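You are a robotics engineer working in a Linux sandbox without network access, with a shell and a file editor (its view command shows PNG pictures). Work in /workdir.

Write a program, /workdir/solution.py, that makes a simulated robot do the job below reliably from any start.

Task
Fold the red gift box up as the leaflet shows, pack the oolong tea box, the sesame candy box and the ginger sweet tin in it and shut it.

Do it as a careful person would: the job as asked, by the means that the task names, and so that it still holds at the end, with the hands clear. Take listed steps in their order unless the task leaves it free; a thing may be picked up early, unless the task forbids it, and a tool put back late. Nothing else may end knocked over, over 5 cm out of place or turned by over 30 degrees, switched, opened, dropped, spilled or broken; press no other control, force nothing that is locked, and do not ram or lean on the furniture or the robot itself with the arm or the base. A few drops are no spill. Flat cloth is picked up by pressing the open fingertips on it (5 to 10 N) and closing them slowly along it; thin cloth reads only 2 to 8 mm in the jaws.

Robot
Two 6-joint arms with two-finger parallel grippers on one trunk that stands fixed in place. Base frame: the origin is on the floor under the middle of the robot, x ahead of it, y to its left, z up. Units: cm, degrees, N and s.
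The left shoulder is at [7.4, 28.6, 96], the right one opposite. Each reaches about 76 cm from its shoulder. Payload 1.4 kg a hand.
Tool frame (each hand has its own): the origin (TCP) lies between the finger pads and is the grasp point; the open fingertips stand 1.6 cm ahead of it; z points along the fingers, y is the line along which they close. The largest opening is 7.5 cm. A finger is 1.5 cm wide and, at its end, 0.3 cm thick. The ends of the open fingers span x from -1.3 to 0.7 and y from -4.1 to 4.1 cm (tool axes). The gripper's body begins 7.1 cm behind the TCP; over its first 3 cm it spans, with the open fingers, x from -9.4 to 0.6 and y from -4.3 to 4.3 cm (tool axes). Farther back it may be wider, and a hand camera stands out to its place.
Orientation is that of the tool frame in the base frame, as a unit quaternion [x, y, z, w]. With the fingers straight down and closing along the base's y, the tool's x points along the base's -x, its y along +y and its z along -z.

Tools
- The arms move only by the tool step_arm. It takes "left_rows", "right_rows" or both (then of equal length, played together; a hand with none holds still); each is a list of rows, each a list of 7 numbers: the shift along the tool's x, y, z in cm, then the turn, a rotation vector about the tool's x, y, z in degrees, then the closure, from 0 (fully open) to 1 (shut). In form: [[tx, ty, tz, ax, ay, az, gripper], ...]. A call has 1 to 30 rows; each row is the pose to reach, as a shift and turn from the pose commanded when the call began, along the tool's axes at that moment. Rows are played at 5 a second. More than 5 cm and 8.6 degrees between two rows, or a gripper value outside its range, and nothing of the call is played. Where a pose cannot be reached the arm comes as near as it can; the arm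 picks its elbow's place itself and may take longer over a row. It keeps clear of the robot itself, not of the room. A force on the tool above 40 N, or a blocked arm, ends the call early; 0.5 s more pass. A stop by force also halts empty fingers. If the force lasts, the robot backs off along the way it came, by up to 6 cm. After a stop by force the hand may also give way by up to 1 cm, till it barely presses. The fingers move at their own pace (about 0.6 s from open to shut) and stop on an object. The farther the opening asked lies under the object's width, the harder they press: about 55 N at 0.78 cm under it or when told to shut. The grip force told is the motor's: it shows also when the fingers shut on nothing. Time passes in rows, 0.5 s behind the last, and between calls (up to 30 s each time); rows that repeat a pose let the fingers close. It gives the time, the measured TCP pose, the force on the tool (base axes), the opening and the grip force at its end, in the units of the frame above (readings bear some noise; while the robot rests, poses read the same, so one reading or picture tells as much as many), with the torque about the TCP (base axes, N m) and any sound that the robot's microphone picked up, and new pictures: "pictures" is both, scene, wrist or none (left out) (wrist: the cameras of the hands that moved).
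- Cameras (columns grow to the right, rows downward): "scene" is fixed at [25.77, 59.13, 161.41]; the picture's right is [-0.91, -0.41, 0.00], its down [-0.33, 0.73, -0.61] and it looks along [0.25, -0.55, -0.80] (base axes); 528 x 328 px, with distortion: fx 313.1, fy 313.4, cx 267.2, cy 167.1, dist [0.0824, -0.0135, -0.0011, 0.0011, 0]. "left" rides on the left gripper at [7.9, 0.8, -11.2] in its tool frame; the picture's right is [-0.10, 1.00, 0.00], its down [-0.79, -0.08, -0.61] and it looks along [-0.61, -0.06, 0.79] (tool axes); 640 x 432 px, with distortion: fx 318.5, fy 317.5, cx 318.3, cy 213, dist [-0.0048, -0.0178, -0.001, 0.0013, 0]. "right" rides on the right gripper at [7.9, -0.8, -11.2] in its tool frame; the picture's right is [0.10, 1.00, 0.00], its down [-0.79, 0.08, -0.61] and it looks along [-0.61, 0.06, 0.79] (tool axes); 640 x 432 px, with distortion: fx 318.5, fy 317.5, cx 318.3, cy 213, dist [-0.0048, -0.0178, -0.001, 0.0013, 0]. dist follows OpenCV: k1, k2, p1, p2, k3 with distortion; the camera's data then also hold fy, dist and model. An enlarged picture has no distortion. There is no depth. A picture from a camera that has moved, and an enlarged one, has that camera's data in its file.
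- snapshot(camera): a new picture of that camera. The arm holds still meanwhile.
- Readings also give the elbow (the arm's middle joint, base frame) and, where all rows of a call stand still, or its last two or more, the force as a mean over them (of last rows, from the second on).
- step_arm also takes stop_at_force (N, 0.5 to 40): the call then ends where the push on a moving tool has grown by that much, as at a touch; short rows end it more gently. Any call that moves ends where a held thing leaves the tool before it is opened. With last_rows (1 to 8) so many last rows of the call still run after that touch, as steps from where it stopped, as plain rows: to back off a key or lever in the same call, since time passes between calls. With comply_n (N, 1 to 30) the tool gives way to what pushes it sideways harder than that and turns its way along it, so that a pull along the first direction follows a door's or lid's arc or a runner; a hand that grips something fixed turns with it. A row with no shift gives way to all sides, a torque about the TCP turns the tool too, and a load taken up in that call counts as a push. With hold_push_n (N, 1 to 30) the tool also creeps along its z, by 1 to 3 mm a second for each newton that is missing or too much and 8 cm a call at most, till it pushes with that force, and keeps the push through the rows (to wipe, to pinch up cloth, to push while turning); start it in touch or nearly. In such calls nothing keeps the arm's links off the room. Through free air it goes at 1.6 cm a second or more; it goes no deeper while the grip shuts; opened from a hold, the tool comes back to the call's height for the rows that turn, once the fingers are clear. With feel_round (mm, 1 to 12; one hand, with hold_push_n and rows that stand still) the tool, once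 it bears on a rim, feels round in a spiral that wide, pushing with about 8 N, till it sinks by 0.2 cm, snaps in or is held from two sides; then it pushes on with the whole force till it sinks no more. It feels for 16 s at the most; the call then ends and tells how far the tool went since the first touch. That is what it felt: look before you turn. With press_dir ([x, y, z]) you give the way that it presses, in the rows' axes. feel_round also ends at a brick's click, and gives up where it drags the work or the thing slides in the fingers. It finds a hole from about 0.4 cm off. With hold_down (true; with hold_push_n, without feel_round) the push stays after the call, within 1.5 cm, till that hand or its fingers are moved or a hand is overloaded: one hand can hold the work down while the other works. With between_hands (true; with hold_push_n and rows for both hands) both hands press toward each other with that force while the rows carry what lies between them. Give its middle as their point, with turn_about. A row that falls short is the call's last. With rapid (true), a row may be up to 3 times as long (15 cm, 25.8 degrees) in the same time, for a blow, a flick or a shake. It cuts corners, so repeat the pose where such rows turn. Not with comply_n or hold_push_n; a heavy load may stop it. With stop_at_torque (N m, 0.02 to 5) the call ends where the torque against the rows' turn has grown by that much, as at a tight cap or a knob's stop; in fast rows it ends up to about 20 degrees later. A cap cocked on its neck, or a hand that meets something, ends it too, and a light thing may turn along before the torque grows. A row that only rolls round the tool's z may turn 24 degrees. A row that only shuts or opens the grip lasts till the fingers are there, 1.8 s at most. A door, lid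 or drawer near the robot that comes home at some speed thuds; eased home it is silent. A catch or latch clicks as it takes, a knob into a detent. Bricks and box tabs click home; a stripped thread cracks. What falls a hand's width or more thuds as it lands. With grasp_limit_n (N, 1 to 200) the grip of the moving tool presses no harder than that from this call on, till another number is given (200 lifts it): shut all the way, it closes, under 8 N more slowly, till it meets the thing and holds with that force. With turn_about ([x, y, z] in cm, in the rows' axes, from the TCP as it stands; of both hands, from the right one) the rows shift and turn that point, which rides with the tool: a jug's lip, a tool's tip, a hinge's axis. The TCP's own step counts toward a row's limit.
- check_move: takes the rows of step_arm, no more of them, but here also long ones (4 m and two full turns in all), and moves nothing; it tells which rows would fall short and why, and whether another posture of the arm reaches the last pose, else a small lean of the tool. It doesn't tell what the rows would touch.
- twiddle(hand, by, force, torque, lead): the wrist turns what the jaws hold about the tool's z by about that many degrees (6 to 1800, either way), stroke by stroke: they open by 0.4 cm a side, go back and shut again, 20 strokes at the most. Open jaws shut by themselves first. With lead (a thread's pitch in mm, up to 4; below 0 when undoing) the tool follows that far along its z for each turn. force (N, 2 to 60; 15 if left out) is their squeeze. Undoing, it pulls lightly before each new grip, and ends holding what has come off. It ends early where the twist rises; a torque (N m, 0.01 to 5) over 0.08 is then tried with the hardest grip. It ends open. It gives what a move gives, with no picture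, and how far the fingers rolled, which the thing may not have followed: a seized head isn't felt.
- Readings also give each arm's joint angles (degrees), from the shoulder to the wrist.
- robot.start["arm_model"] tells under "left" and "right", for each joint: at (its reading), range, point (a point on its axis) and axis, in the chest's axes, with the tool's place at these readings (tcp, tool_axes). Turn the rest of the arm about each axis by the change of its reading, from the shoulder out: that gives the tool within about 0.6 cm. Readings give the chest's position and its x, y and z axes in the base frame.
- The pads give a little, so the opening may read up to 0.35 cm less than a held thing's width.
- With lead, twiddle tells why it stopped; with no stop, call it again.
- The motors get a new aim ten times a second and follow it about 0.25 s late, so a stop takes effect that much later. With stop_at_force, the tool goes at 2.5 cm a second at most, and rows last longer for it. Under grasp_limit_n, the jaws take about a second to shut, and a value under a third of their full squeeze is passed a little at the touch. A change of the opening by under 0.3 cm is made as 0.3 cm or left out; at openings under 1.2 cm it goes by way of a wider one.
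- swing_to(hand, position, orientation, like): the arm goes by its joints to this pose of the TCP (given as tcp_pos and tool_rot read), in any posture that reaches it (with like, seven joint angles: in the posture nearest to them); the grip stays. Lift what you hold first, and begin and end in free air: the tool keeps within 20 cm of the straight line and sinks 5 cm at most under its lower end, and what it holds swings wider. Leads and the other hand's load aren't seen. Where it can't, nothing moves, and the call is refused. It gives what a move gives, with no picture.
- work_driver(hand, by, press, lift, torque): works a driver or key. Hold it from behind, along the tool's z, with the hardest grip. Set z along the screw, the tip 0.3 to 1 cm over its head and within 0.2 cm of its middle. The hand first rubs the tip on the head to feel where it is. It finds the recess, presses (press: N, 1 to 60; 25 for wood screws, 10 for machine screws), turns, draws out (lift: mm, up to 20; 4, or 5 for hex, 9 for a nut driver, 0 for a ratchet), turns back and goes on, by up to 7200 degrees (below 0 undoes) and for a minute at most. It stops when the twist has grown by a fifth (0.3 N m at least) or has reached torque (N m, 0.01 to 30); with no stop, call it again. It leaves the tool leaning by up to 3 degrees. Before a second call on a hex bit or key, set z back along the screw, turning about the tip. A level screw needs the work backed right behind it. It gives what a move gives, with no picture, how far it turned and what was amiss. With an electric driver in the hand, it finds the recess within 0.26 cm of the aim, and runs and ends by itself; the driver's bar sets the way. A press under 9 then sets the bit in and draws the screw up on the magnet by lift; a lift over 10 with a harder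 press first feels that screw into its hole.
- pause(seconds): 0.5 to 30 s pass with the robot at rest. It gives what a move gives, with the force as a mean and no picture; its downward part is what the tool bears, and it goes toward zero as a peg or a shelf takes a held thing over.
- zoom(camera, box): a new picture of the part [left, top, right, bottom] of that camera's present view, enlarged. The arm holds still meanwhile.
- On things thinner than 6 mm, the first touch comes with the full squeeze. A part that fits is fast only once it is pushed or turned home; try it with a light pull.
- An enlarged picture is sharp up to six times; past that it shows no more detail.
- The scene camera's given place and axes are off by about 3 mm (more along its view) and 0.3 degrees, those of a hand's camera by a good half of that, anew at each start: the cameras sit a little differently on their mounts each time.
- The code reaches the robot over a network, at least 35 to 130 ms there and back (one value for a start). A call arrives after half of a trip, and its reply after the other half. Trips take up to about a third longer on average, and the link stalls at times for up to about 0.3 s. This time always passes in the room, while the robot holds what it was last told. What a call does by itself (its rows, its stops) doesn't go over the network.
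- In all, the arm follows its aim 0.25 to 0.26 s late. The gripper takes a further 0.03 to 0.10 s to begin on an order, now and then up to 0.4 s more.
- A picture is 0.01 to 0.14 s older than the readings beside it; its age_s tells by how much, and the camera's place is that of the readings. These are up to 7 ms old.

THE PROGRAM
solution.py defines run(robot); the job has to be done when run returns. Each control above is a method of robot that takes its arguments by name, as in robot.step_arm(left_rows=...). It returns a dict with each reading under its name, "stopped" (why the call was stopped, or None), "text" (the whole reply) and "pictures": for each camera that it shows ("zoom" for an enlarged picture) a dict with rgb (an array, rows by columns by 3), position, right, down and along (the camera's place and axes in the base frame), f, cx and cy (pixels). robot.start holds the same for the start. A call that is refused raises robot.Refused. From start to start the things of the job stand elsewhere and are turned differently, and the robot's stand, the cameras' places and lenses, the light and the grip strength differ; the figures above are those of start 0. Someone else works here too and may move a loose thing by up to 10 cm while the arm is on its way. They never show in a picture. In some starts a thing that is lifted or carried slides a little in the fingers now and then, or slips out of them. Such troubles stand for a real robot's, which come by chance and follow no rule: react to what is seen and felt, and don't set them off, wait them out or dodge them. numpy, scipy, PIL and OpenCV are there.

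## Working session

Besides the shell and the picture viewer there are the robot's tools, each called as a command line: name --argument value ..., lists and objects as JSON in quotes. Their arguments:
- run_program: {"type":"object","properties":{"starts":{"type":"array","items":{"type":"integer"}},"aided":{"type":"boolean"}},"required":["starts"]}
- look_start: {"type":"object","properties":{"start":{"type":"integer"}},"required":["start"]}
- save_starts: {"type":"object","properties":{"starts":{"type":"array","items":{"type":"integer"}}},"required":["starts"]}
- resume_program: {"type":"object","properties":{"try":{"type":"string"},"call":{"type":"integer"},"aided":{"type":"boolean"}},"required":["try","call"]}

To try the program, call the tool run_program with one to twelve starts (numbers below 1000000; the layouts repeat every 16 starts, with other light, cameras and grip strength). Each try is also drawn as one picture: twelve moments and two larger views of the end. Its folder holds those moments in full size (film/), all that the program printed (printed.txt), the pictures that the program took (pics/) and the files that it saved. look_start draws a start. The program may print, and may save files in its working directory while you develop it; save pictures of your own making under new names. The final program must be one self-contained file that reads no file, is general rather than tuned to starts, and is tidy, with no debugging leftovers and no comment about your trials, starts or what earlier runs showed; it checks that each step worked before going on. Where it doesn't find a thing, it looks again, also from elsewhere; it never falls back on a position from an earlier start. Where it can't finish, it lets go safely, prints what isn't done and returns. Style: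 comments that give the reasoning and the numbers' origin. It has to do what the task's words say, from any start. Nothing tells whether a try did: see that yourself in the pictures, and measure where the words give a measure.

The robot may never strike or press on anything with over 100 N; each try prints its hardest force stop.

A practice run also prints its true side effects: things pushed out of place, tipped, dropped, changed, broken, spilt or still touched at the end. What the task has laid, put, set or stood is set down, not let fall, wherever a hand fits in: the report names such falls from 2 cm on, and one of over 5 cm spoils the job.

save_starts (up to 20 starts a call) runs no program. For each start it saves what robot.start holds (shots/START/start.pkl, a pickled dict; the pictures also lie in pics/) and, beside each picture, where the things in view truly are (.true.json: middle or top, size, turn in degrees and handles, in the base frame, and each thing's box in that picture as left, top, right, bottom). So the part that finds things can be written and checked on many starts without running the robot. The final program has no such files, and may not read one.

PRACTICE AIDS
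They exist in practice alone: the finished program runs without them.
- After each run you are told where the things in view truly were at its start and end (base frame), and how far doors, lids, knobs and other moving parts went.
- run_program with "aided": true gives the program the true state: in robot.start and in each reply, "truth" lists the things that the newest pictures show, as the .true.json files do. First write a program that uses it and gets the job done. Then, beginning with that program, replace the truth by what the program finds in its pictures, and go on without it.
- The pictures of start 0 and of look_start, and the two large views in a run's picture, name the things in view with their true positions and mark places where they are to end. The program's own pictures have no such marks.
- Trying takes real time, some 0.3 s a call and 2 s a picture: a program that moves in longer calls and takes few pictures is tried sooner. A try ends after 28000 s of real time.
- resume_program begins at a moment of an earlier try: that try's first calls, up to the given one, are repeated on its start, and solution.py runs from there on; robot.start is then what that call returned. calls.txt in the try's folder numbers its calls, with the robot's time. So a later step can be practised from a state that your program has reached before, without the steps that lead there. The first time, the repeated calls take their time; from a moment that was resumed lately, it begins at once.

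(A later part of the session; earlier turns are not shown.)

run_program --starts '[48,49,50,51,52,53,54,55,56,58,60,63]' --aided true

```text
start 48: the program ran to its end; ended at 750 s after 529 calls; force stops 0; side effects: none; picture: runs/084_start48/film.png
truly, at the start (base frame, cm): red gift box middle [48.0, 7.3, 74.1], turned -5.0 degrees; oolong tea box middle [54.4, -26.2, 75.5], turned 125.0 degrees; red gift box inside top [48.1, 7.7, 74.3], turned -5.0 degrees; sesame candy box middle [48.2, -30.6, 75.3], turned 125.0 degrees; ginger sweet tin middle [41.9, -35.1, 75.3], turned 125.0 degrees; red gift box left outer wall middle [34.4, 8.7, 74.1], turned to 0.0 degrees (shut 90.0, open 0.0); red gift box left wall top middle [30.6, 9.0, 74.1], turned to 0.0 degrees (shut 90.0, open 0.0); red gift box left inner wall middle [27.0, 9.4, 74.1], turned to 0.0 degrees (shut 90.0, open 0.0); red gift box left back ear middle [36.2, 18.2, 74.1], turned to 0.0 degrees (shut 90.0, open 0.0); red gift box left front ear middle [34.3, -1.1, 74.1], turned to -0.0 degrees (shut 90.0, open 0.0); red gift box back wall middle [49.0, 17.1, 74.1], turned to -0.0 degrees (shut 90.0, open 0.0); red gift box front wall middle [47.1, -2.4, 74.1], turned to 0.0 degrees (shut 90.0, open 0.0); red gift box left lid wing middle [38.2, 27.9, 74.1], turned to 0.0 degrees (shut 90.0, open 0.0); gift tray middle [48.2, -30.6, 74.7], turned 125.0 degrees; red gift box lid middle [49.9, 26.7, 74.1], turned to 0.0 degrees (shut 90.0, open 0.0); red gift box right outer wall middle [61.7, 6.0, 74.1], turned to 0.0 degrees (shut 90.0, open 0.0)
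truly, at the end (base frame, cm): red gift box middle [45.0, 11.6, 74.1], turned -94.0 degrees; oolong tea box middle [54.4, -26.2, 75.5], turned 125.0 degrees; red gift box inside top [45.4, 11.6, 74.3], turned -94.0 degrees; sesame candy box middle [48.2, -30.6, 75.3], turned 125.0 degrees; ginger sweet tin middle [41.9, -35.1, 75.3], turned 125.0 degrees; red gift box left front ear middle [39.0, 24.9, 77.4], turned to -8.0 degrees (shut 90.0, open 0.0); gift tray middle [48.2, -30.6, 74.7], turned 125.0 degrees; red gift box left inner wall middle [46.4, 32.7, 74.2], turned to -0.0 degrees (shut 90.0, open 0.0); red gift box left wall top middle [46.1, 29.1, 74.2], turned to 0.0 degrees (shut 90.0, open 0.0); red gift box left lid wing middle [55.0, 22.7, 86.7], turned to 0.0 degrees (shut 90.0, open 0.0); red gift box left outer wall middle [45.9, 25.3, 74.2], turned to 0.2 degrees (shut 90.0, open 0.0); red gift box left back ear middle [49.4, 22.0, 77.5], turned to 77.2 degrees (shut 90.0, open 0.0); red gift box front wall middle [38.6, 12.1, 77.5], turned to 90.1 degrees (shut 90.0, open 0.0); red gift box lid middle [54.2, 11.0, 86.6], turned to -22.7 degrees (shut 90.0, open 0.0); red gift box tuck flap middle [57.9, 10.8, 95.1], turned to 4.4 degrees (shut 90.0, open 0.0); red gift box right wall top middle [44.3, 1.6, 81.0], turned to 84.2 degrees (shut 90.0, open 0.0)
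truly, parts that move: red gift box left outer wall turns from 90 (shut) to 0 (open) degrees: 0 at the start, 0 to 0.8 on the way, 0.2 at the end; red gift box left wall top turns from 90 (shut) to 0 (open) degrees: 0 at the start, 0 to 0 on the way, 0 at the end; red gift box left inner wall turns from 90 (shut) to 0 (open) degrees: 0 at the start, 0 to 0 on the way, -0 at the end; red gift box left back ear turns from 90 (shut) to 0 (open) degrees: 0 at the start, -72.1 to 150.7 on the way, 77.2 at the end; red gift box left front ear turns from 90 (shut) to 0 (open) degrees: -0 at the start, -19.6 to -0 on the way, -8 at the end; red gift box back wall turns from 90 (shut) to 0 (open) degrees: -0 at the start, -0 to 160.5 on the way, 87.9 at the end; red gift box front wall turns from 90 (shut) to 0 (open) degrees: 0 at the start, 0 to 143.5 on the way, 90.1 at the end; red gift box left lid wing turns from 90 (shut) to 0 (open) degrees: 0 at the start, 0 to 0 on the way, 0 at the end
Giving up: the left back ear does not stay folded. Not done: fold the ears in on the left; lock the side wall on the left; fold the lid's tuck flap; set the box ready for packing; pack the oolong tea box; pack the sesame candy box; pack the ginger sweet tin; fold the lid's left wing; fold the lid's right wing; shut the lid.

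start 49: the program ran to its end; ended at 1359 s after 956 calls; force stops 0; side effects: none; picture: runs/084_start49/film.png
truly, at the start (base frame, cm): red gift box middle [33.3, 17.7, 74.1], turned -101.0 degrees; oolong tea box middle [49.1, -23.4, 75.5], turned 18.0 degrees; red gift box inside top [33.7, 17.6, 74.3], turned -101.0 degrees; sesame candy box middle [46.8, -16.1, 75.3], turned 18.0 degrees; ginger sweet tin middle [44.4, -8.7, 75.3], turned 18.0 degrees; red gift box right inner wall middle [29.2, -3.1, 74.1], turned to 0.0 degrees (shut 90.0, open 0.0); red gift box front wall middle [23.7, 19.6, 74.1], turned to 0.0 degrees (shut 90.0, open 0.0); red gift box right wall top middle [29.9, 0.5, 74.1], turned to 0.0 degrees (shut 90.0, open 0.0); red gift box right outer wall middle [30.6, 4.2, 74.1], turned to 0.0 degrees (shut 90.0, open 0.0); gift tray middle [46.8, -16.1, 74.7], turned 18.0 degrees; red gift box right front ear middle [21.3, 6.9, 74.1], turned to -0.0 degrees (shut 90.0, open 0.0); red gift box back wall middle [42.9, 15.8, 74.1], turned to -0.0 degrees (shut 90.0, open 0.0); red gift box right back ear middle [40.3, 3.2, 74.1], turned to 0.0 degrees (shut 90.0, open 0.0); red gift box left outer wall middle [35.9, 31.2, 74.1], turned to 0.0 degrees (shut 90.0, open 0.0); red gift box left front ear middle [26.3, 32.2, 74.1], turned to -0.0 degrees (shut 90.0, open 0.0); red gift box left back ear middle [45.2, 28.4, 74.1], turned to 0.0 degrees (shut 90.0, open 0.0)
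truly, at the end (base frame, cm): red gift box middle [39.8, 11.8, 74.1], turned -122.0 degrees; oolong tea box middle [49.1, -23.4, 75.5], turned 18.0 degrees; red gift box inside top [40.2, 11.6, 74.3], turned -122.0 degrees; sesame candy box middle [46.8, -16.1, 75.3], turned 18.0 degrees; ginger sweet tin middle [44.4, -8.7, 75.3], turned 18.0 degrees; red gift box left wall top middle [45.1, 20.3, 81.0], turned to 82.9 degrees (shut 90.0, open 0.0); red gift box left outer wall middle [45.3, 20.6, 77.6], turned to 89.6 degrees (shut 90.0, open 0.0); red gift box left inner wall middle [44.9, 20.0, 77.7], turned to 96.4 degrees (shut 90.0, open 0.0); red gift box front wall middle [34.4, 15.2, 77.5], turned to 90.0 degrees (shut 90.0, open 0.0); gift tray middle [46.8, -16.1, 74.7], turned 18.0 degrees; red gift box right lid wing middle [40.2, -2.2, 87.1], turned to 0.2 degrees (shut 90.0, open 0.0); red gift box left lid wing middle [52.6, 17.7, 87.1], turned to 0.0 degrees (shut 90.0, open 0.0); red gift box left back ear middle [48.1, 18.5, 77.4], turned to 89.6 degrees (shut 90.0, open 0.0); red gift box tuck flap middle [45.7, 8.2, 95.3], turned to 56.6 degrees (shut 90.0, open 0.0); red gift box lid middle [46.4, 7.7, 87.1], turned to -11.3 degrees (shut 90.0, open 0.0); red gift box right wall top middle [34.5, 3.3, 81.0], turned to 89.3 degrees (shut 90.0, open 0.0)
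truly, parts that move: red gift box right inner wall turns from 90 (shut) to 0 (open) degrees: 0 at the start, 0 to 135.6 on the way, 90.1 at the end; red gift box front wall turns from 90 (shut) to 0 (open) degrees: 0 at the start, -0.1 to 139.1 on the way, 90 at the end; red gift box right wall top turns from 90 (shut) to 0 (open) degrees: 0 at the start, -0.2 to 90.8 on the way, 89.3 at the end; red gift box right outer wall turns from 90 (shut) to 0 (open) degrees: 0 at the start, 0 to 90.5 on the way, 89.6 at the end; red gift box right front ear turns from 90 (shut) to 0 (open) degrees: -0 at the start, -8.5 to 155.1 on the way, 89.6 at the end; red gift box back wall turns from 90 (shut) to 0 (open) degrees: -0 at the start, -0 to 159.3 on the way, 89.4 at the end; red gift box right back ear turns from 90 (shut) to 0 (open) degrees: 0 at the start, -69.1 to 152.7 on the way, 89.6 at the end; red gift box left outer wall turns from 90 (shut) to 0 (open) degrees: 0 at the start, 0 to 90.5 on the way, 89.6 at the end
Giving up: the oolong tea box cannot be brought into the box. Not done: pack the oolong tea box; pack the sesame candy box; pack the ginger sweet tin; fold the lid's left wing; fold the lid's right wing; shut the lid.

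start 50: the program ran to its end; ended at 980 s after 649 calls; force stops 0; side effects: none; picture: runs/084_start50/film.png
truly, at the start (base frame, cm): red gift box middle [37.0, 13.0, 74.1], turned -45.0 degrees; oolong tea box middle [40.7, -19.0, 75.5], turned -164.0 degrees; red gift box inside top [37.3, 13.3, 74.3], turned -45.0 degrees; sesame candy box middle [42.8, -26.3, 75.3], turned -164.0 degrees; ginger sweet tin middle [44.9, -33.8, 75.3], turned -164.0 degrees; red gift box front wall middle [30.1, 6.2, 74.1], turned to 0.0 degrees (shut 90.0, open 0.0); red gift box left front ear middle [21.1, 15.4, 74.1], turned to -0.0 degrees (shut 90.0, open 0.0); red gift box right front ear middle [39.2, -2.9, 74.1], turned to -0.0 degrees (shut 90.0, open 0.0); red gift box left outer wall middle [27.4, 22.8, 74.1], turned to 0.0 degrees (shut 90.0, open 0.0); red gift box right outer wall middle [46.7, 3.3, 74.1], turned to 0.0 degrees (shut 90.0, open 0.0); red gift box left wall top middle [24.7, 25.5, 74.1], turned to 0.0 degrees (shut 90.0, open 0.0); gift tray middle [42.8, -26.3, 74.7], turned -164.0 degrees; red gift box back wall middle [44.0, 19.9, 74.1], turned to -0.0 degrees (shut 90.0, open 0.0); red gift box right wall top middle [49.3, 0.6, 74.1], turned to 0.0 degrees (shut 90.0, open 0.0); red gift box left inner wall middle [22.1, 28.1, 74.1], turned to 0.0 degrees (shut 90.0, open 0.0); red gift box left back ear middle [34.8, 29.0, 74.1], turned to 0.0 degrees (shut 90.0, open 0.0)
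truly, at the end (base frame, cm): red gift box middle [43.2, 23.0, 74.1], turned -87.0 degrees; oolong tea box middle [40.7, -19.0, 75.5], turned -164.0 degrees; red gift box inside top [43.6, 23.0, 74.3], turned -87.0 degrees; sesame candy box middle [42.8, -26.3, 75.3], turned -164.0 degrees; ginger sweet tin middle [44.9, -33.8, 75.3], turned -164.0 degrees; red gift box left front ear middle [35.8, 35.5, 77.4], turned to -0.7 degrees (shut 90.0, open 0.0); red gift box left lid wing middle [51.1, 35.1, 87.0], turned to 0.0 degrees (shut 90.0, open 0.0); red gift box front wall middle [36.5, 22.6, 77.5], turned to 84.9 degrees (shut 90.0, open 0.0); gift tray middle [42.8, -26.3, 74.7], turned -164.0 degrees; red gift box left outer wall middle [42.5, 36.7, 74.2], turned to 0.4 degrees (shut 90.0, open 0.0); red gift box left wall top middle [42.3, 40.4, 74.2], turned to 0.2 degrees (shut 90.0, open 0.0); red gift box left inner wall middle [42.1, 44.1, 74.2], turned to -0.0 degrees (shut 90.0, open 0.0); red gift box left back ear middle [50.1, 36.1, 77.3], turned to -18.3 degrees (shut 90.0, open 0.0); red gift box lid middle [51.7, 23.4, 87.0], turned to -11.0 degrees (shut 90.0, open 0.0); red gift box tuck flap middle [53.9, 23.5, 96.0], turned to 4.4 degrees (shut 90.0, open 0.0); red gift box back wall middle [49.8, 23.3, 77.6], turned to 85.7 degrees (shut 90.0, open 0.0)
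truly, parts that move: red gift box front wall turns from 90 (shut) to 0 (open) degrees: 0 at the start, -0.1 to 142.1 on the way, 84.9 at the end; red gift box left front ear turns from 90 (shut) to 0 (open) degrees: -0 at the start, -14.8 to -0 on the way, -0.7 at the end; red gift box right front ear turns from 90 (shut) to 0 (open) degrees: -0 at the start, -14.8 to 152.9 on the way, 91.5 at the end; red gift box left outer wall turns from 90 (shut) to 0 (open) degrees: 0 at the start, 0 to 2.1 on the way, 0.4 at the end; red gift box right outer wall turns from 90 (shut) to 0 (open) degrees: 0 at the start, 0 to 90.6 on the way, 51.7 at the end; red gift box left wall top turns from 90 (shut) to 0 (open) degrees: 0 at the start, 0 to 0.3 on the way, 0.2 at the end; red gift box back wall turns from 90 (shut) to 0 (open) degrees: -0 at the start, -0 to 150.8 on the way, 85.7 at the end; red gift box right wall top turns from 90 (shut) to 0 (open) degrees: 0 at the start, -0.1 to 99.2 on the way, 57.4 at the end
Giving up: the tabs of the right wall do not click in. Not done: lock the side wall on the right; fold the ears in on the left; lock the side wall on the left; fold the lid's tuck flap; set the box ready for packing; pack the oolong tea box; pack the sesame candy box; pack the ginger sweet tin; fold the lid's left wing; fold the lid's right wing; shut the lid.

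start 51: the program ran to its end; ended at 1095 s after 710 calls; force stops 0; side effects: none; picture: runs/084_start51/film.png
truly, at the start (base frame, cm): red gift box middle [49.9, 13.1, 74.1], turned 10.0 degrees; oolong tea box middle [56.5, -9.6, 75.5], turned 102.0 degrees; red gift box inside top [49.8, 13.5, 74.3], turned 10.0 degrees; sesame candy box middle [49.0, -11.2, 75.3], turned 102.0 degrees; ginger sweet tin middle [41.4, -12.7, 75.3], turned 102.0 degrees; gift tray middle [49.0, -11.2, 74.7], turned 102.0 degrees; red gift box left wall top middle [32.7, 10.0, 74.1], turned to 0.0 degrees (shut 90.0, open 0.0); red gift box left inner wall middle [29.1, 9.3, 74.1], turned to 0.0 degrees (shut 90.0, open 0.0); red gift box left outer wall middle [36.4, 10.7, 74.1], turned to 0.0 degrees (shut 90.0, open 0.0); red gift box left front ear middle [38.9, 1.3, 74.1], turned to -0.0 degrees (shut 90.0, open 0.0); red gift box left back ear middle [35.5, 20.3, 74.1], turned to 0.0 degrees (shut 90.0, open 0.0); red gift box left lid wing middle [34.9, 30.2, 74.1], turned to 0.0 degrees (shut 90.0, open 0.0); red gift box front wall middle [51.6, 3.5, 74.1], turned to 0.0 degrees (shut 90.0, open 0.0); red gift box back wall middle [48.1, 22.8, 74.1], turned to -0.0 degrees (shut 90.0, open 0.0); red gift box lid middle [46.4, 32.2, 74.1], turned to 0.0 degrees (shut 90.0, open 0.0); red gift box tuck flap middle [44.8, 41.4, 74.1], turned to -0.0 degrees (shut 90.0, open 0.0)
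truly, at the end (base frame, cm): red gift box middle [40.6, 12.4, 74.1], turned -121.0 degrees; oolong tea box middle [56.5, -9.6, 75.5], turned 102.0 degrees; red gift box inside top [40.9, 12.2, 74.3], turned -121.0 degrees; sesame candy box middle [49.0, -11.2, 75.3], turned 102.0 degrees; ginger sweet tin middle [41.4, -12.7, 75.3], turned 102.0 degrees; red gift box left front ear middle [42.8, 22.8, 77.4], turned to 89.6 degrees (shut 90.0, open 0.0); red gift box left wall top middle [45.8, 21.0, 81.0], turned to 83.0 degrees (shut 90.0, open 0.0); red gift box left outer wall middle [46.0, 21.3, 77.6], turned to 89.6 degrees (shut 90.0, open 0.0); red gift box left inner wall middle [45.6, 20.6, 77.7], turned to 96.3 degrees (shut 90.0, open 0.0); red gift box front wall middle [35.1, 15.7, 77.5], turned to 89.9 degrees (shut 90.0, open 0.0); red gift box left lid wing middle [52.9, 18.7, 87.2], turned to 0.0 degrees (shut 90.0, open 0.0); red gift box right lid wing middle [40.6, -1.4, 87.2], turned to 0.1 degrees (shut 90.0, open 0.0); red gift box tuck flap middle [45.2, 9.6, 94.9], turned to 65.4 degrees (shut 90.0, open 0.0); gift tray middle [49.0, -11.2, 74.7], turned 102.0 degrees; red gift box lid middle [46.7, 8.7, 87.1], turned to -7.9 degrees (shut 90.0, open 0.0); red gift box right wall top middle [35.4, 3.9, 81.0], turned to 79.8 degrees (shut 90.0, open 0.0)
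truly, parts that move: red gift box left wall top turns from 90 (shut) to 0 (open) degrees: 0 at the start, 0 to 84.3 on the way, 83 at the end; red gift box left inner wall turns from 90 (shut) to 0 (open) degrees: 0 at the start, 0 to 132.4 on the way, 96.3 at the end; red gift box left outer wall turns from 90 (shut) to 0 (open) degrees: 0 at the start, -0.1 to 90.5 on the way, 89.6 at the end; red gift box left front ear turns from 90 (shut) to 0 (open) degrees: -0 at the start, -9.6 to 158.3 on the way, 89.6 at the end; red gift box left back ear turns from 90 (shut) to 0 (open) degrees: 0 at the start, -70 to 157.3 on the way, 89.6 at the end; red gift box left lid wing turns from 90 (shut) to 0 (open) degrees: 0 at the start, 0 to 0 on the way, 0 at the end; red gift box front wall turns from 90 (shut) to 0 (open) degrees: 0 at the start, 0 to 139.6 on the way, 89.9 at the end; red gift box back wall turns from 90 (shut) to 0 (open) degrees: -0 at the start, -0 to 159.8 on the way, 90.3 at the end
Giving up: the oolong tea box cannot be brought into the box. Not done: pack the oolong tea box; pack the sesame candy box; pack the ginger sweet tin; fold the lid's left wing; fold the lid's right wing; shut the lid.

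start 52: the program ran to its end; ended at 1277 s after 825 calls; force stops 1, the hardest at 42 N; side effects: none; picture: runs/084_start52/film.png
truly, at the start (base frame, cm): red gift box middle [36.2, 15.2, 74.1], turned -87.0 degrees; oolong tea box middle [56.4, -20.7, 75.5], turned 97.0 degrees; red gift box inside top [36.6, 15.2, 74.3], turned -87.0 degrees; sesame candy box middle [48.9, -21.7, 75.3], turned 97.0 degrees; ginger sweet tin middle [41.2, -22.7, 75.3], turned 97.0 degrees; red gift box front wall middle [26.4, 14.6, 74.1], turned to 0.0 degrees (shut 90.0, open 0.0); red gift box right front ear middle [27.2, 1.8, 74.1], turned to -0.0 degrees (shut 90.0, open 0.0); red gift box right outer wall middle [36.9, 1.4, 74.1], turned to 0.0 degrees (shut 90.0, open 0.0); red gift box right wall top middle [37.1, -2.3, 74.1], turned to 0.0 degrees (shut 90.0, open 0.0); red gift box right inner wall middle [37.3, -6.0, 74.1], turned to 0.0 degrees (shut 90.0, open 0.0); red gift box left front ear middle [25.8, 27.5, 74.1], turned to -0.0 degrees (shut 90.0, open 0.0); red gift box right back ear middle [46.5, 2.8, 74.1], turned to 0.0 degrees (shut 90.0, open 0.0); red gift box back wall middle [46.0, 15.7, 74.1], turned to -0.0 degrees (shut 90.0, open 0.0); red gift box left outer wall middle [35.5, 28.9, 74.1], turned to 0.0 degrees (shut 90.0, open 0.0); red gift box left wall top middle [35.3, 32.6, 74.1], turned to 0.0 degrees (shut 90.0, open 0.0); red gift box left back ear middle [45.2, 28.5, 74.1], turned to 0.0 degrees (shut 90.0, open 0.0)
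truly, at the end (base frame, cm): red gift box middle [40.4, 12.2, 74.1], turned -121.0 degrees; oolong tea box middle [42.9, 12.4, 75.4], turned 57.0 degrees; red gift box inside top [40.7, 12.0, 74.3], turned -121.0 degrees; sesame candy box middle [48.9, -21.7, 75.3], turned 97.0 degrees; ginger sweet tin middle [41.2, -22.7, 75.3], turned 97.0 degrees; red gift box left wall top middle [45.6, 20.7, 81.0], turned to 83.4 degrees (shut 90.0, open 0.0); red gift box left outer wall middle [45.7, 21.0, 77.6], turned to 89.6 degrees (shut 90.0, open 0.0); red gift box left inner wall middle [45.4, 20.4, 77.7], turned to 95.9 degrees (shut 90.0, open 0.0); gift tray middle [48.9, -21.7, 74.7], turned 97.0 degrees; red gift box front wall middle [34.9, 15.5, 77.5], turned to 90.2 degrees (shut 90.0, open 0.0); red gift box left lid wing middle [52.8, 18.4, 87.2], turned to 0.0 degrees (shut 90.0, open 0.0); red gift box right lid wing middle [40.5, -1.7, 87.2], turned to 0.4 degrees (shut 90.0, open 0.0); red gift box tuck flap middle [45.5, 9.0, 95.2], turned to 59.3 degrees (shut 90.0, open 0.0); red gift box lid middle [46.7, 8.3, 87.1], turned to -9.8 degrees (shut 90.0, open 0.0); red gift box right wall top middle [35.1, 3.6, 81.0], turned to 78.4 degrees (shut 90.0, open 0.0); red gift box back wall middle [45.8, 8.9, 77.6], turned to 90.4 degrees (shut 90.0, open 0.0)
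truly, parts that move: red gift box front wall turns from 90 (shut) to 0 (open) degrees: 0 at the start, 0 to 142.9 on the way, 90.2 at the end; red gift box right front ear turns from 90 (shut) to 0 (open) degrees: -0 at the start, -17.9 to 150.3 on the way, 89.6 at the end; red gift box right outer wall turns from 90 (shut) to 0 (open) degrees: 0 at the start, 0 to 90.5 on the way, 89.7 at the end; red gift box right wall top turns from 90 (shut) to 0 (open) degrees: 0 at the start, -0.2 to 80.2 on the way, 78.4 at the end; red gift box right inner wall turns from 90 (shut) to 0 (open) degrees: 0 at the start, 0 to 138.5 on the way, 100.9 at the end; red gift box left front ear turns from 90 (shut) to 0 (open) degrees: -0 at the start, -17.9 to 148.7 on the way, 89.6 at the end; red gift box right back ear turns from 90 (shut) to 0 (open) degrees: 0 at the start, -59.6 to 154 on the way, 89.6 at the end; red gift box back wall turns from 90 (shut) to 0 (open) degrees: -0 at the start, -0 to 156.6 on the way, 90.4 at the end
Giving up: the sesame candy box cannot be brought into the box. Not done: pack the sesame candy box; pack the ginger sweet tin; fold the lid's left wing; fold the lid's right wing; shut the lid.

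start 53: the program ran to its end; ended at 1252 s after 845 calls; force stops 0; side effects: none; picture: runs/084_start53/film.png
truly, at the start (base frame, cm): red gift box middle [40.8, 11.5, 74.1], turned -77.0 degrees; oolong tea box middle [40.5, -36.4, 75.5], turned 5.0 degrees; red gift box inside top [41.2, 11.6, 74.3], turned -77.0 degrees; sesame candy box middle [39.8, -28.9, 75.3], turned 5.0 degrees; ginger sweet tin middle [39.1, -21.1, 75.3], turned 5.0 degrees; red gift box front wall middle [31.3, 9.3, 74.1], turned to 0.0 degrees (shut 90.0, open 0.0); gift tray middle [39.8, -28.9, 74.7], turned 5.0 degrees; red gift box right front ear middle [34.3, -3.2, 74.1], turned to -0.0 degrees (shut 90.0, open 0.0); red gift box left front ear middle [28.5, 21.8, 74.1], turned to -0.0 degrees (shut 90.0, open 0.0); red gift box right outer wall middle [43.9, -1.9, 74.1], turned to 0.0 degrees (shut 90.0, open 0.0); red gift box left outer wall middle [37.7, 24.9, 74.1], turned to 0.0 degrees (shut 90.0, open 0.0); red gift box right inner wall middle [45.6, -9.1, 74.1], turned to 0.0 degrees (shut 90.0, open 0.0); red gift box back wall middle [50.3, 13.7, 74.1], turned to -0.0 degrees (shut 90.0, open 0.0); red gift box right wall top middle [44.7, -5.6, 74.1], turned to 0.0 degrees (shut 90.0, open 0.0); red gift box left wall top middle [36.8, 28.5, 74.1], turned to 0.0 degrees (shut 90.0, open 0.0); red gift box right back ear middle [53.1, 1.1, 74.1], turned to 0.0 degrees (shut 90.0, open 0.0)
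truly, at the end (base frame, cm): red gift box middle [40.2, 10.9, 74.1], turned -123.0 degrees; oolong tea box middle [44.2, 11.8, 75.4], turned 58.0 degrees; red gift box inside top [40.5, 10.7, 74.3], turned -123.0 degrees; sesame candy box middle [38.6, 14.6, 75.2], turned 57.0 degrees; ginger sweet tin middle [39.1, -21.1, 75.3], turned 5.0 degrees; gift tray middle [39.8, -28.9, 74.7], turned 5.0 degrees; red gift box left wall top middle [45.6, 19.4, 81.0], turned to 89.1 degrees (shut 90.0, open 0.0); red gift box right lid wing middle [40.6, -3.3, 87.0], turned to 0.7 degrees (shut 90.0, open 0.0); red gift box left outer wall middle [45.8, 19.6, 77.6], turned to 89.6 degrees (shut 90.0, open 0.0); red gift box left inner wall middle [45.4, 19.0, 77.6], turned to 90.2 degrees (shut 90.0, open 0.0); red gift box front wall middle [34.8, 14.4, 77.5], turned to 89.8 degrees (shut 90.0, open 0.0); red gift box left lid wing middle [53.4, 16.4, 87.0], turned to -0.0 degrees (shut 90.0, open 0.0); red gift box tuck flap middle [46.8, 6.6, 95.3], turned to 54.4 degrees (shut 90.0, open 0.0); red gift box right wall top middle [34.7, 2.5, 81.0], turned to 78.8 degrees (shut 90.0, open 0.0); red gift box right back ear middle [37.7, 0.6, 77.4], turned to 89.6 degrees (shut 90.0, open 0.0); red gift box lid middle [47.0, 6.5, 87.0], turned to -16.2 degrees (shut 90.0, open 0.0)
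truly, parts that move: red gift box front wall turns from 90 (shut) to 0 (open) degrees: 0 at the start, 0 to 139.6 on the way, 89.8 at the end; red gift box right front ear turns from 90 (shut) to 0 (open) degrees: -0 at the start, -9.6 to 152.6 on the way, 89.6 at the end; red gift box left front ear turns from 90 (shut) to 0 (open) degrees: -0 at the start, -9.6 to 146.4 on the way, 89.6 at the end; red gift box right outer wall turns from 90 (shut) to 0 (open) degrees: 0 at the start, 0 to 90.4 on the way, 89.7 at the end; red gift box left outer wall turns from 90 (shut) to 0 (open) degrees: 0 at the start, 0 to 90.4 on the way, 89.6 at the end; red gift box right inner wall turns from 90 (shut) to 0 (open) degrees: 0 at the start, 0 to 110.1 on the way, 100.5 at the end; red gift box back wall turns from 90 (shut) to 0 (open) degrees: -0 at the start, -0 to 159.1 on the way, 90.1 at the end; red gift box right wall top turns from 90 (shut) to 0 (open) degrees: 0 at the start, 0 to 79.7 on the way, 78.8 at the end
Giving up: the sesame candy box is nowhere to be seen. Not done: pack the sesame candy box; pack the ginger sweet tin; fold the lid's left wing; fold the lid's right wing; shut the lid.

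start 54: the program ran to its end; ended at 1165 s after 833 calls; force stops 3, the hardest at 42 N; side effects: none; picture: runs/084_start54/film.png
truly, at the start (base frame, cm): red gift box middle [37.0, 29.0, 74.1], turned -52.0 degrees; oolong tea box middle [58.6, -10.9, 75.5], turned 132.0 degrees; red gift box inside top [37.3, 29.2, 74.3], turned -52.0 degrees; sesame candy box middle [52.9, -16.0, 75.3], turned 132.0 degrees; ginger sweet tin middle [47.1, -21.2, 75.3], turned 132.0 degrees; red gift box front wall middle [29.3, 22.9, 74.1], turned to 0.0 degrees (shut 90.0, open 0.0); red gift box right front ear middle [37.4, 12.9, 74.1], turned to -0.0 degrees (shut 90.0, open 0.0); red gift box right outer wall middle [45.5, 18.2, 74.1], turned to 0.0 degrees (shut 90.0, open 0.0); red gift box right wall top middle [47.8, 15.2, 74.1], turned to 0.0 degrees (shut 90.0, open 0.0); red gift box left front ear middle [21.4, 33.1, 74.1], turned to -0.0 degrees (shut 90.0, open 0.0); red gift box right inner wall middle [50.1, 12.4, 74.1], turned to 0.0 degrees (shut 90.0, open 0.0); red gift box left outer wall middle [28.4, 39.8, 74.1], turned to 0.0 degrees (shut 90.0, open 0.0); red gift box back wall middle [44.7, 35.0, 74.1], turned to -0.0 degrees (shut 90.0, open 0.0); red gift box right back ear middle [52.5, 24.9, 74.1], turned to 0.0 degrees (shut 90.0, open 0.0); red gift box left wall top middle [26.1, 42.7, 74.1], turned to 0.0 degrees (shut 90.0, open 0.0); red gift box left back ear middle [36.6, 45.1, 74.1], turned to 0.0 degrees (shut 90.0, open 0.0)
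truly, at the end (base frame, cm): red gift box middle [44.9, 11.2, 74.1], turned -91.0 degrees; oolong tea box middle [58.6, -10.9, 75.5], turned 132.0 degrees; red gift box inside top [45.3, 11.2, 74.3], turned -91.0 degrees; sesame candy box middle [52.9, -16.0, 75.3], turned 132.0 degrees; ginger sweet tin middle [47.1, -21.2, 75.3], turned 132.0 degrees; red gift box left wall top middle [45.3, 25.8, 79.8], turned to 33.4 degrees (shut 90.0, open 0.0); red gift box left inner wall middle [45.2, 22.7, 81.4], turned to 73.1 degrees (shut 90.0, open 0.0); red gift box left front ear middle [41.6, 21.3, 77.5], turned to 89.9 degrees (shut 90.0, open 0.0); red gift box left outer wall middle [45.3, 23.7, 76.8], turned to 51.6 degrees (shut 90.0, open 0.0); red gift box left lid wing middle [53.3, 22.7, 87.0], turned to 0.0 degrees (shut 90.0, open 0.0); red gift box left back ear middle [48.6, 21.1, 77.4], turned to 89.7 degrees (shut 90.0, open 0.0); red gift box front wall middle [38.5, 11.4, 77.5], turned to 89.3 degrees (shut 90.0, open 0.0); gift tray middle [52.9, -16.0, 74.7], turned 132.0 degrees; red gift box lid middle [53.0, 11.0, 86.9], turned to -17.8 degrees (shut 90.0, open 0.0); red gift box tuck flap middle [55.4, 10.9, 95.9], turned to 5.4 degrees (shut 90.0, open 0.0); red gift box right wall top middle [44.7, 1.2, 81.0], turned to 89.5 degrees (shut 90.0, open 0.0)
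truly, parts that move: red gift box front wall turns from 90 (shut) to 0 (open) degrees: 0 at the start, -0.1 to 142 on the way, 89.3 at the end; red gift box right front ear turns from 90 (shut) to 0 (open) degrees: -0 at the start, -14.7 to 147.6 on the way, 89.6 at the end; red gift box right outer wall turns from 90 (shut) to 0 (open) degrees: 0 at the start, -6.4 to 90.5 on the way, 89.6 at the end; red gift box right wall top turns from 90 (shut) to 0 (open) degrees: 0 at the start, -0.1 to 91.1 on the way, 89.5 at the end; red gift box left front ear turns from 90 (shut) to 0 (open) degrees: -0 at the start, -14.7 to 153.9 on the way, 89.9 at the end; red gift box right inner wall turns from 90 (shut) to 0 (open) degrees: 0 at the start, 0 to 134.8 on the way, 89.9 at the end; red gift box left outer wall turns from 90 (shut) to 0 (open) degrees: 0 at the start, 0 to 90.5 on the way, 51.6 at the end; red gift box back wall turns from 90 (shut) to 0 (open) degrees: -0 at the start, -0 to 160.4 on the way, 91.1 at the end
Giving up: the tabs of the left wall do not click in. Not done: lock the side wall on the left; fold the lid's tuck flap; set the box ready for packing; pack the oolong tea box; pack the sesame candy box; pack the ginger sweet tin; fold the lid's left wing; fold the lid's right wing; shut the lid.

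start 55: the program ran to its end; ended at 1269 s after 916 calls; force stops 0; side effects: none; picture: runs/084_start55/film.png
truly, at the start (base frame, cm): red gift box middle [42.9, 9.0, 74.1], turned -133.0 degrees; oolong tea box middle [44.4, -20.3, 75.5], turned 133.0 degrees; red gift box inside top [43.1, 8.8, 74.3], turned -133.0 degrees; sesame candy box middle [38.8, -25.5, 75.3], turned 133.0 degrees; ginger sweet tin middle [33.2, -30.9, 75.3], turned 133.0 degrees; red gift box right front ear middle [27.0, 6.2, 74.1], turned to -0.0 degrees (shut 90.0, open 0.0); red gift box front wall middle [35.7, 15.7, 74.1], turned to 0.0 degrees (shut 90.0, open 0.0); red gift box right outer wall middle [33.5, -1.0, 74.1], turned to 0.0 degrees (shut 90.0, open 0.0); red gift box right wall top middle [30.9, -3.8, 74.1], turned to 0.0 degrees (shut 90.0, open 0.0); red gift box right inner wall middle [28.4, -6.4, 74.1], turned to 0.0 degrees (shut 90.0, open 0.0); red gift box right back ear middle [41.1, -7.0, 74.1], turned to 0.0 degrees (shut 90.0, open 0.0); red gift box back wall middle [50.0, 2.3, 74.1], turned to -0.0 degrees (shut 90.0, open 0.0); red gift box left front ear middle [44.6, 25.0, 74.1], turned to -0.0 degrees (shut 90.0, open 0.0); red gift box left outer wall middle [52.2, 19.1, 74.1], turned to 0.0 degrees (shut 90.0, open 0.0); red gift box left wall top middle [54.8, 21.8, 74.1], turned to 0.0 degrees (shut 90.0, open 0.0); red gift box left back ear middle [58.7, 11.8, 74.1], turned to 0.0 degrees (shut 90.0, open 0.0)
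truly, at the end (base frame, cm): red gift box middle [41.3, 11.9, 74.1], turned -131.0 degrees; oolong tea box middle [45.7, 11.2, 75.4], turned -132.0 degrees; red gift box inside top [41.6, 11.7, 74.3], turned -131.0 degrees; sesame candy box middle [38.9, -25.5, 75.3], turned 133.0 degrees; ginger sweet tin middle [33.3, -30.8, 75.3], turned 133.0 degrees; gift tray middle [39.0, -25.5, 74.7], turned 133.0 degrees; red gift box left front ear middle [45.2, 21.8, 77.4], turned to 89.6 degrees (shut 90.0, open 0.0); red gift box left wall top middle [47.8, 19.5, 81.0], turned to 79.6 degrees (shut 90.0, open 0.0); red gift box front wall middle [36.5, 16.1, 77.5], turned to 90.1 degrees (shut 90.0, open 0.0); red gift box right lid wing middle [39.2, -1.7, 87.2], turned to 0.4 degrees (shut 90.0, open 0.0); red gift box left inner wall middle [47.6, 19.2, 77.7], turned to 99.7 degrees (shut 90.0, open 0.0); red gift box left outer wall middle [48.0, 19.8, 77.6], turned to 89.7 degrees (shut 90.0, open 0.0); red gift box left lid wing middle [54.4, 16.1, 87.2], turned to 0.0 degrees (shut 90.0, open 0.0); red gift box tuck flap middle [45.8, 8.1, 95.4], turned to 54.3 degrees (shut 90.0, open 0.0); red gift box lid middle [46.8, 7.2, 87.1], turned to -8.2 degrees (shut 90.0, open 0.0); red gift box right front ear middle [32.1, 6.6, 77.4], turned to 89.6 degrees (shut 90.0, open 0.0)
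truly, parts that move: red gift box right front ear turns from 90 (shut) to 0 (open) degrees: -0 at the start, -21.7 to 154.9 on the way, 89.6 at the end; red gift box front wall turns from 90 (shut) to 0 (open) degrees: 0 at the start, -0.1 to 144.2 on the way, 90.1 at the end; red gift box right outer wall turns from 90 (shut) to 0 (open) degrees: 0 at the start, 0 to 90.5 on the way, 89.6 at the end; red gift box right wall top turns from 90 (shut) to 0 (open) degrees: 0 at the start, -0.1 to 97.9 on the way, 89.5 at the end; red gift box right inner wall turns from 90 (shut) to 0 (open) degrees: 0 at the start, 0 to 107.4 on the way, 89.9 at the end; red gift box right back ear turns from 90 (shut) to 0 (open) degrees: 0 at the start, -65.1 to 155.2 on the way, 89.6 at the end; red gift box back wall turns from 90 (shut) to 0 (open) degrees: -0 at the start, -0 to 158.4 on the way, 90.2 at the end; red gift box left front ear turns from 90 (shut) to 0 (open) degrees: -0 at the start, -21.7 to 154.1 on the way, 89.6 at the end
Giving up: the oolong tea box is nowhere to be seen. Not done: pack the oolong tea box; pack the sesame candy box; pack the ginger sweet tin; fold the lid's left wing; fold the lid's right wing; shut the lid.

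start 56: the program ran to its end; ended at 803 s after 553 calls; force stops 0; side effects: none; picture: runs/084_start56/film.png
truly, at the start (base frame, cm): red gift box middle [33.4, 21.9, 74.1], turned -66.0 degrees; oolong tea box middle [46.5, -15.9, 75.5], turned 104.0 degrees; red gift box inside top [33.8, 22.1, 74.3], turned -66.0 degrees; sesame candy box middle [39.2, -17.7, 75.3], turned 104.0 degrees; ginger sweet tin middle [31.6, -19.6, 75.3], turned 104.0 degrees; red gift box front wall middle [24.4, 18.0, 74.1], turned to 0.0 degrees (shut 90.0, open 0.0); red gift box right front ear middle [29.7, 6.2, 74.1], turned to -0.0 degrees (shut 90.0, open 0.0); red gift box right outer wall middle [38.9, 9.3, 74.1], turned to 0.0 degrees (shut 90.0, open 0.0); red gift box right wall top middle [40.4, 5.9, 74.1], turned to 0.0 degrees (shut 90.0, open 0.0); red gift box back wall middle [42.4, 25.9, 74.1], turned to -0.0 degrees (shut 90.0, open 0.0); red gift box left front ear middle [19.4, 29.8, 74.1], turned to -0.0 degrees (shut 90.0, open 0.0); red gift box right back ear middle [47.4, 14.0, 74.1], turned to 0.0 degrees (shut 90.0, open 0.0); red gift box right inner wall middle [41.9, 2.5, 74.1], turned to 0.0 degrees (shut 90.0, open 0.0); red gift box left outer wall middle [27.8, 34.5, 74.1], turned to 0.0 degrees (shut 90.0, open 0.0); red gift box left wall top middle [26.3, 37.9, 74.1], turned to 0.0 degrees (shut 90.0, open 0.0); red gift box left back ear middle [37.1, 37.6, 74.1], turned to 0.0 degrees (shut 90.0, open 0.0)
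truly, at the end (base frame, cm): red gift box middle [43.4, 26.0, 74.1], turned -87.0 degrees; oolong tea box middle [46.5, -15.9, 75.5], turned 104.0 degrees; red gift box inside top [43.8, 26.0, 74.3], turned -87.0 degrees; sesame candy box middle [39.2, -17.7, 75.3], turned 104.0 degrees; ginger sweet tin middle [31.6, -19.6, 75.3], turned 104.0 degrees; red gift box left front ear middle [35.9, 38.4, 77.4], turned to -1.0 degrees (shut 90.0, open 0.0); red gift box left lid wing middle [51.8, 38.2, 86.9], turned to 0.0 degrees (shut 90.0, open 0.0); red gift box front wall middle [36.6, 25.6, 77.5], turned to 83.1 degrees (shut 90.0, open 0.0); red gift box left outer wall middle [42.7, 39.7, 74.2], turned to 0.4 degrees (shut 90.0, open 0.0); red gift box left wall top middle [42.5, 43.4, 74.2], turned to -0.0 degrees (shut 90.0, open 0.0); red gift box lid middle [52.4, 26.4, 86.8], turned to -16.2 degrees (shut 90.0, open 0.0); red gift box left inner wall middle [42.3, 47.1, 74.2], turned to -0.0 degrees (shut 90.0, open 0.0); red gift box tuck flap middle [55.5, 26.6, 95.6], turned to 3.4 degrees (shut 90.0, open 0.0); gift tray middle [39.2, -17.7, 74.7], turned 104.0 degrees; red gift box back wall middle [50.1, 26.3, 77.6], turned to 86.0 degrees (shut 90.0, open 0.0); red gift box right front ear middle [40.0, 16.1, 77.7], turned to 97.8 degrees (shut 90.0, open 0.0)
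truly, parts that move: red gift box front wall turns from 90 (shut) to 0 (open) degrees: 0 at the start, 0 to 141.2 on the way, 83.1 at the end; red gift box right front ear turns from 90 (shut) to 0 (open) degrees: -0 at the start, -13.1 to 163.1 on the way, 97.8 at the end; red gift box right outer wall turns from 90 (shut) to 0 (open) degrees: 0 at the start, 0 to 16.3 on the way, 3.2 at the end; red gift box right wall top turns from 90 (shut) to 0 (open) degrees: 0 at the start, -0.3 to 14.9 on the way, 0.4 at the end; red gift box back wall turns from 90 (shut) to 0 (open) degrees: -0 at the start, -0 to 160.3 on the way, 86 at the end; red gift box left front ear turns from 90 (shut) to 0 (open) degrees: -0 at the start, -13.1 to -0 on the way, -1 at the end; red gift box right back ear turns from 90 (shut) to 0 (open) degrees: 0 at the start, -71.1 to 151.5 on the way, 90.6 at the end; red gift box right inner wall turns from 90 (shut) to 0 (open) degrees: 0 at the start, 0 to 111 on the way, 63.5 at the end
Giving up: the tabs of the right wall do not click in. Not done: lock the side wall on the right; fold the ears in on the left; lock the side wall on the left; fold the lid's tuck flap; set the box ready for packing; pack the oolong tea box; pack the sesame candy box; pack the ginger sweet tin; fold the lid's left wing; fold the lid's right wing; shut the lid.

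start 58: the program ran to its end; ended at 1126 s after 757 calls; force stops 0; side effects: none; picture: runs/084_start58/film.png
truly, at the start (base frame, cm): red gift box middle [39.4, 20.8, 74.1], turned -57.0 degrees; oolong tea box middle [33.8, -34.1, 75.5], turned 5.0 degrees; red gift box inside top [39.7, 21.0, 74.3], turned -57.0 degrees; sesame candy box middle [33.1, -26.5, 75.3], turned 5.0 degrees; ginger sweet tin middle [32.5, -18.8, 75.3], turned 5.0 degrees; red gift box right front ear middle [38.3, 4.7, 74.1], turned to -0.0 degrees (shut 90.0, open 0.0); red gift box front wall middle [31.2, 15.5, 74.1], turned to 0.0 degrees (shut 90.0, open 0.0); red gift box right outer wall middle [46.8, 9.3, 74.1], turned to 0.0 degrees (shut 90.0, open 0.0); red gift box right wall top middle [48.9, 6.1, 74.1], turned to 0.0 degrees (shut 90.0, open 0.0); gift tray middle [33.1, -26.5, 74.7], turned 5.0 degrees; red gift box right inner wall middle [50.9, 3.1, 74.1], turned to 0.0 degrees (shut 90.0, open 0.0); red gift box left front ear middle [24.2, 26.3, 74.1], turned to -0.0 degrees (shut 90.0, open 0.0); red gift box right back ear middle [54.5, 15.3, 74.1], turned to 0.0 degrees (shut 90.0, open 0.0); red gift box back wall middle [47.6, 26.1, 74.1], turned to -0.0 degrees (shut 90.0, open 0.0); red gift box left outer wall middle [31.9, 32.3, 74.1], turned to 0.0 degrees (shut 90.0, open 0.0); red gift box left wall top middle [29.8, 35.5, 74.1], turned to 0.0 degrees (shut 90.0, open 0.0)
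truly, at the end (base frame, cm): red gift box middle [38.3, 13.6, 74.1], turned -121.0 degrees; oolong tea box middle [41.1, 13.9, 75.4], turned 59.0 degrees; red gift box inside top [38.6, 13.4, 74.3], turned -121.0 degrees; sesame candy box middle [34.0, -26.6, 75.3], turned 5.0 degrees; ginger sweet tin middle [33.3, -18.8, 75.3], turned 5.0 degrees; gift tray middle [34.0, -26.6, 74.7], turned 5.0 degrees; red gift box left wall top middle [43.5, 22.2, 81.0], turned to 79.4 degrees (shut 90.0, open 0.0); red gift box left outer wall middle [43.7, 22.5, 77.6], turned to 89.7 degrees (shut 90.0, open 0.0); red gift box left inner wall middle [43.3, 21.9, 77.7], turned to 99.9 degrees (shut 90.0, open 0.0); red gift box front wall middle [32.8, 17.0, 77.5], turned to 89.9 degrees (shut 90.0, open 0.0); red gift box left lid wing middle [51.8, 19.2, 86.9], turned to -0.0 degrees (shut 90.0, open 0.0); red gift box right lid wing middle [39.5, -0.9, 86.9], turned to -0.8 degrees (shut 90.0, open 0.0); red gift box tuck flap middle [45.7, 9.1, 95.0], turned to 61.2 degrees (shut 90.0, open 0.0); red gift box lid middle [45.6, 9.2, 86.8], turned to -19.8 degrees (shut 90.0, open 0.0); red gift box back wall middle [43.8, 10.3, 77.6], turned to 89.8 degrees (shut 90.0, open 0.0); red gift box right wall top middle [33.1, 5.1, 81.0], turned to 87.7 degrees (shut 90.0, open 0.0)
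truly, parts that move: red gift box right front ear turns from 90 (shut) to 0 (open) degrees: -0 at the start, -19.9 to 151.9 on the way, 89.6 at the end; red gift box front wall turns from 90 (shut) to 0 (open) degrees: 0 at the start, 0 to 143.6 on the way, 89.9 at the end; red gift box right outer wall turns from 90 (shut) to 0 (open) degrees: 0 at the start, 0 to 90.5 on the way, 89.6 at the end; red gift box right wall top turns from 90 (shut) to 0 (open) degrees: 0 at the start, -0.1 to 89.1 on the way, 87.7 at the end; red gift box right inner wall turns from 90 (shut) to 0 (open) degrees: 0 at the start, 0 to 139.7 on the way, 91.7 at the end; red gift box left front ear turns from 90 (shut) to 0 (open) degrees: -0 at the start, -19.9 to 163 on the way, 89.6 at the end; red gift box right back ear turns from 90 (shut) to 0 (open) degrees: 0 at the start, -75 to 153.2 on the way, 89.6 at the end; red gift box back wall turns from 90 (shut) to 0 (open) degrees: -0 at the start, -0 to 161.3 on the way, 89.8 at the end
Giving up: the oolong tea box is nowhere to be seen. Not done: pack the oolong tea box; pack the sesame candy box; pack the ginger sweet tin; fold the lid's left wing; fold the lid's right wing; shut the lid.

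start 60: the program ran to its end; ended at 1343 s after 883 calls; force stops 0; side effects: none; picture: runs/084_start60/film.png
truly, at the start (base frame, cm): red gift box middle [44.1, 18.1, 74.1], turned -87.0 degrees; oolong tea box middle [64.2, -31.4, 75.5], turned 14.0 degrees; red gift box inside top [44.5, 18.2, 74.3], turned -87.0 degrees; sesame candy box middle [62.3, -24.0, 75.3], turned 14.0 degrees; ginger sweet tin middle [60.5, -16.4, 75.3], turned 14.0 degrees; red gift box front wall middle [34.4, 17.5, 74.1], turned to 0.0 degrees (shut 90.0, open 0.0); red gift box right front ear middle [35.3, 4.7, 74.1], turned to -0.0 degrees (shut 90.0, open 0.0); red gift box right outer wall middle [45.0, 4.4, 74.1], turned to 0.0 degrees (shut 90.0, open 0.0); red gift box left front ear middle [33.7, 30.4, 74.1], turned to -0.0 degrees (shut 90.0, open 0.0); red gift box right wall top middle [45.2, 0.7, 74.1], turned to 0.0 degrees (shut 90.0, open 0.0); red gift box right inner wall middle [45.4, -3.0, 74.1], turned to 0.0 degrees (shut 90.0, open 0.0); red gift box left outer wall middle [43.3, 31.9, 74.1], turned to 0.0 degrees (shut 90.0, open 0.0); red gift box back wall middle [53.9, 18.7, 74.1], turned to -0.0 degrees (shut 90.0, open 0.0); red gift box right back ear middle [54.6, 5.9, 74.1], turned to 0.0 degrees (shut 90.0, open 0.0); red gift box left wall top middle [43.1, 35.6, 74.1], turned to 0.0 degrees (shut 90.0, open 0.0); red gift box left inner wall middle [42.9, 39.3, 74.1], turned to 0.0 degrees (shut 90.0, open 0.0)
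truly, at the end (base frame, cm): red gift box middle [43.0, 9.1, 74.1], turned -106.0 degrees; oolong tea box middle [47.1, 10.0, 75.4], turned 76.0 degrees; red gift box inside top [43.4, 9.0, 74.3], turned -106.0 degrees; sesame candy box middle [40.8, 12.4, 75.2], turned 74.0 degrees; ginger sweet tin middle [39.7, 3.8, 75.2], turned 116.0 degrees; red gift box left wall top middle [45.8, 18.7, 81.0], turned to 89.2 degrees (shut 90.0, open 0.0); red gift box left outer wall middle [45.9, 19.1, 77.6], turned to 89.6 degrees (shut 90.0, open 0.0); red gift box left inner wall middle [45.7, 18.4, 77.6], turned to 90.2 degrees (shut 90.0, open 0.0); red gift box left lid wing middle [54.3, 18.0, 87.0], turned to 0.0 degrees (shut 90.0, open 0.0); red gift box right lid wing middle [47.7, -4.5, 87.0], turned to 0.6 degrees (shut 90.0, open 0.0); red gift box left back ear middle [49.2, 17.7, 77.5], turned to 89.6 degrees (shut 90.0, open 0.0); red gift box front wall middle [36.8, 10.9, 77.5], turned to 89.3 degrees (shut 90.0, open 0.0); red gift box right wall top middle [40.2, -0.5, 81.0], turned to 82.1 degrees (shut 90.0, open 0.0); red gift box right outer wall middle [40.1, -0.8, 77.6], turned to 89.6 degrees (shut 90.0, open 0.0); red gift box right back ear middle [43.6, -1.5, 77.5], turned to 89.6 degrees (shut 90.0, open 0.0); red gift box right inner wall middle [40.3, -0.1, 77.7], turned to 97.3 degrees (shut 90.0, open 0.0)
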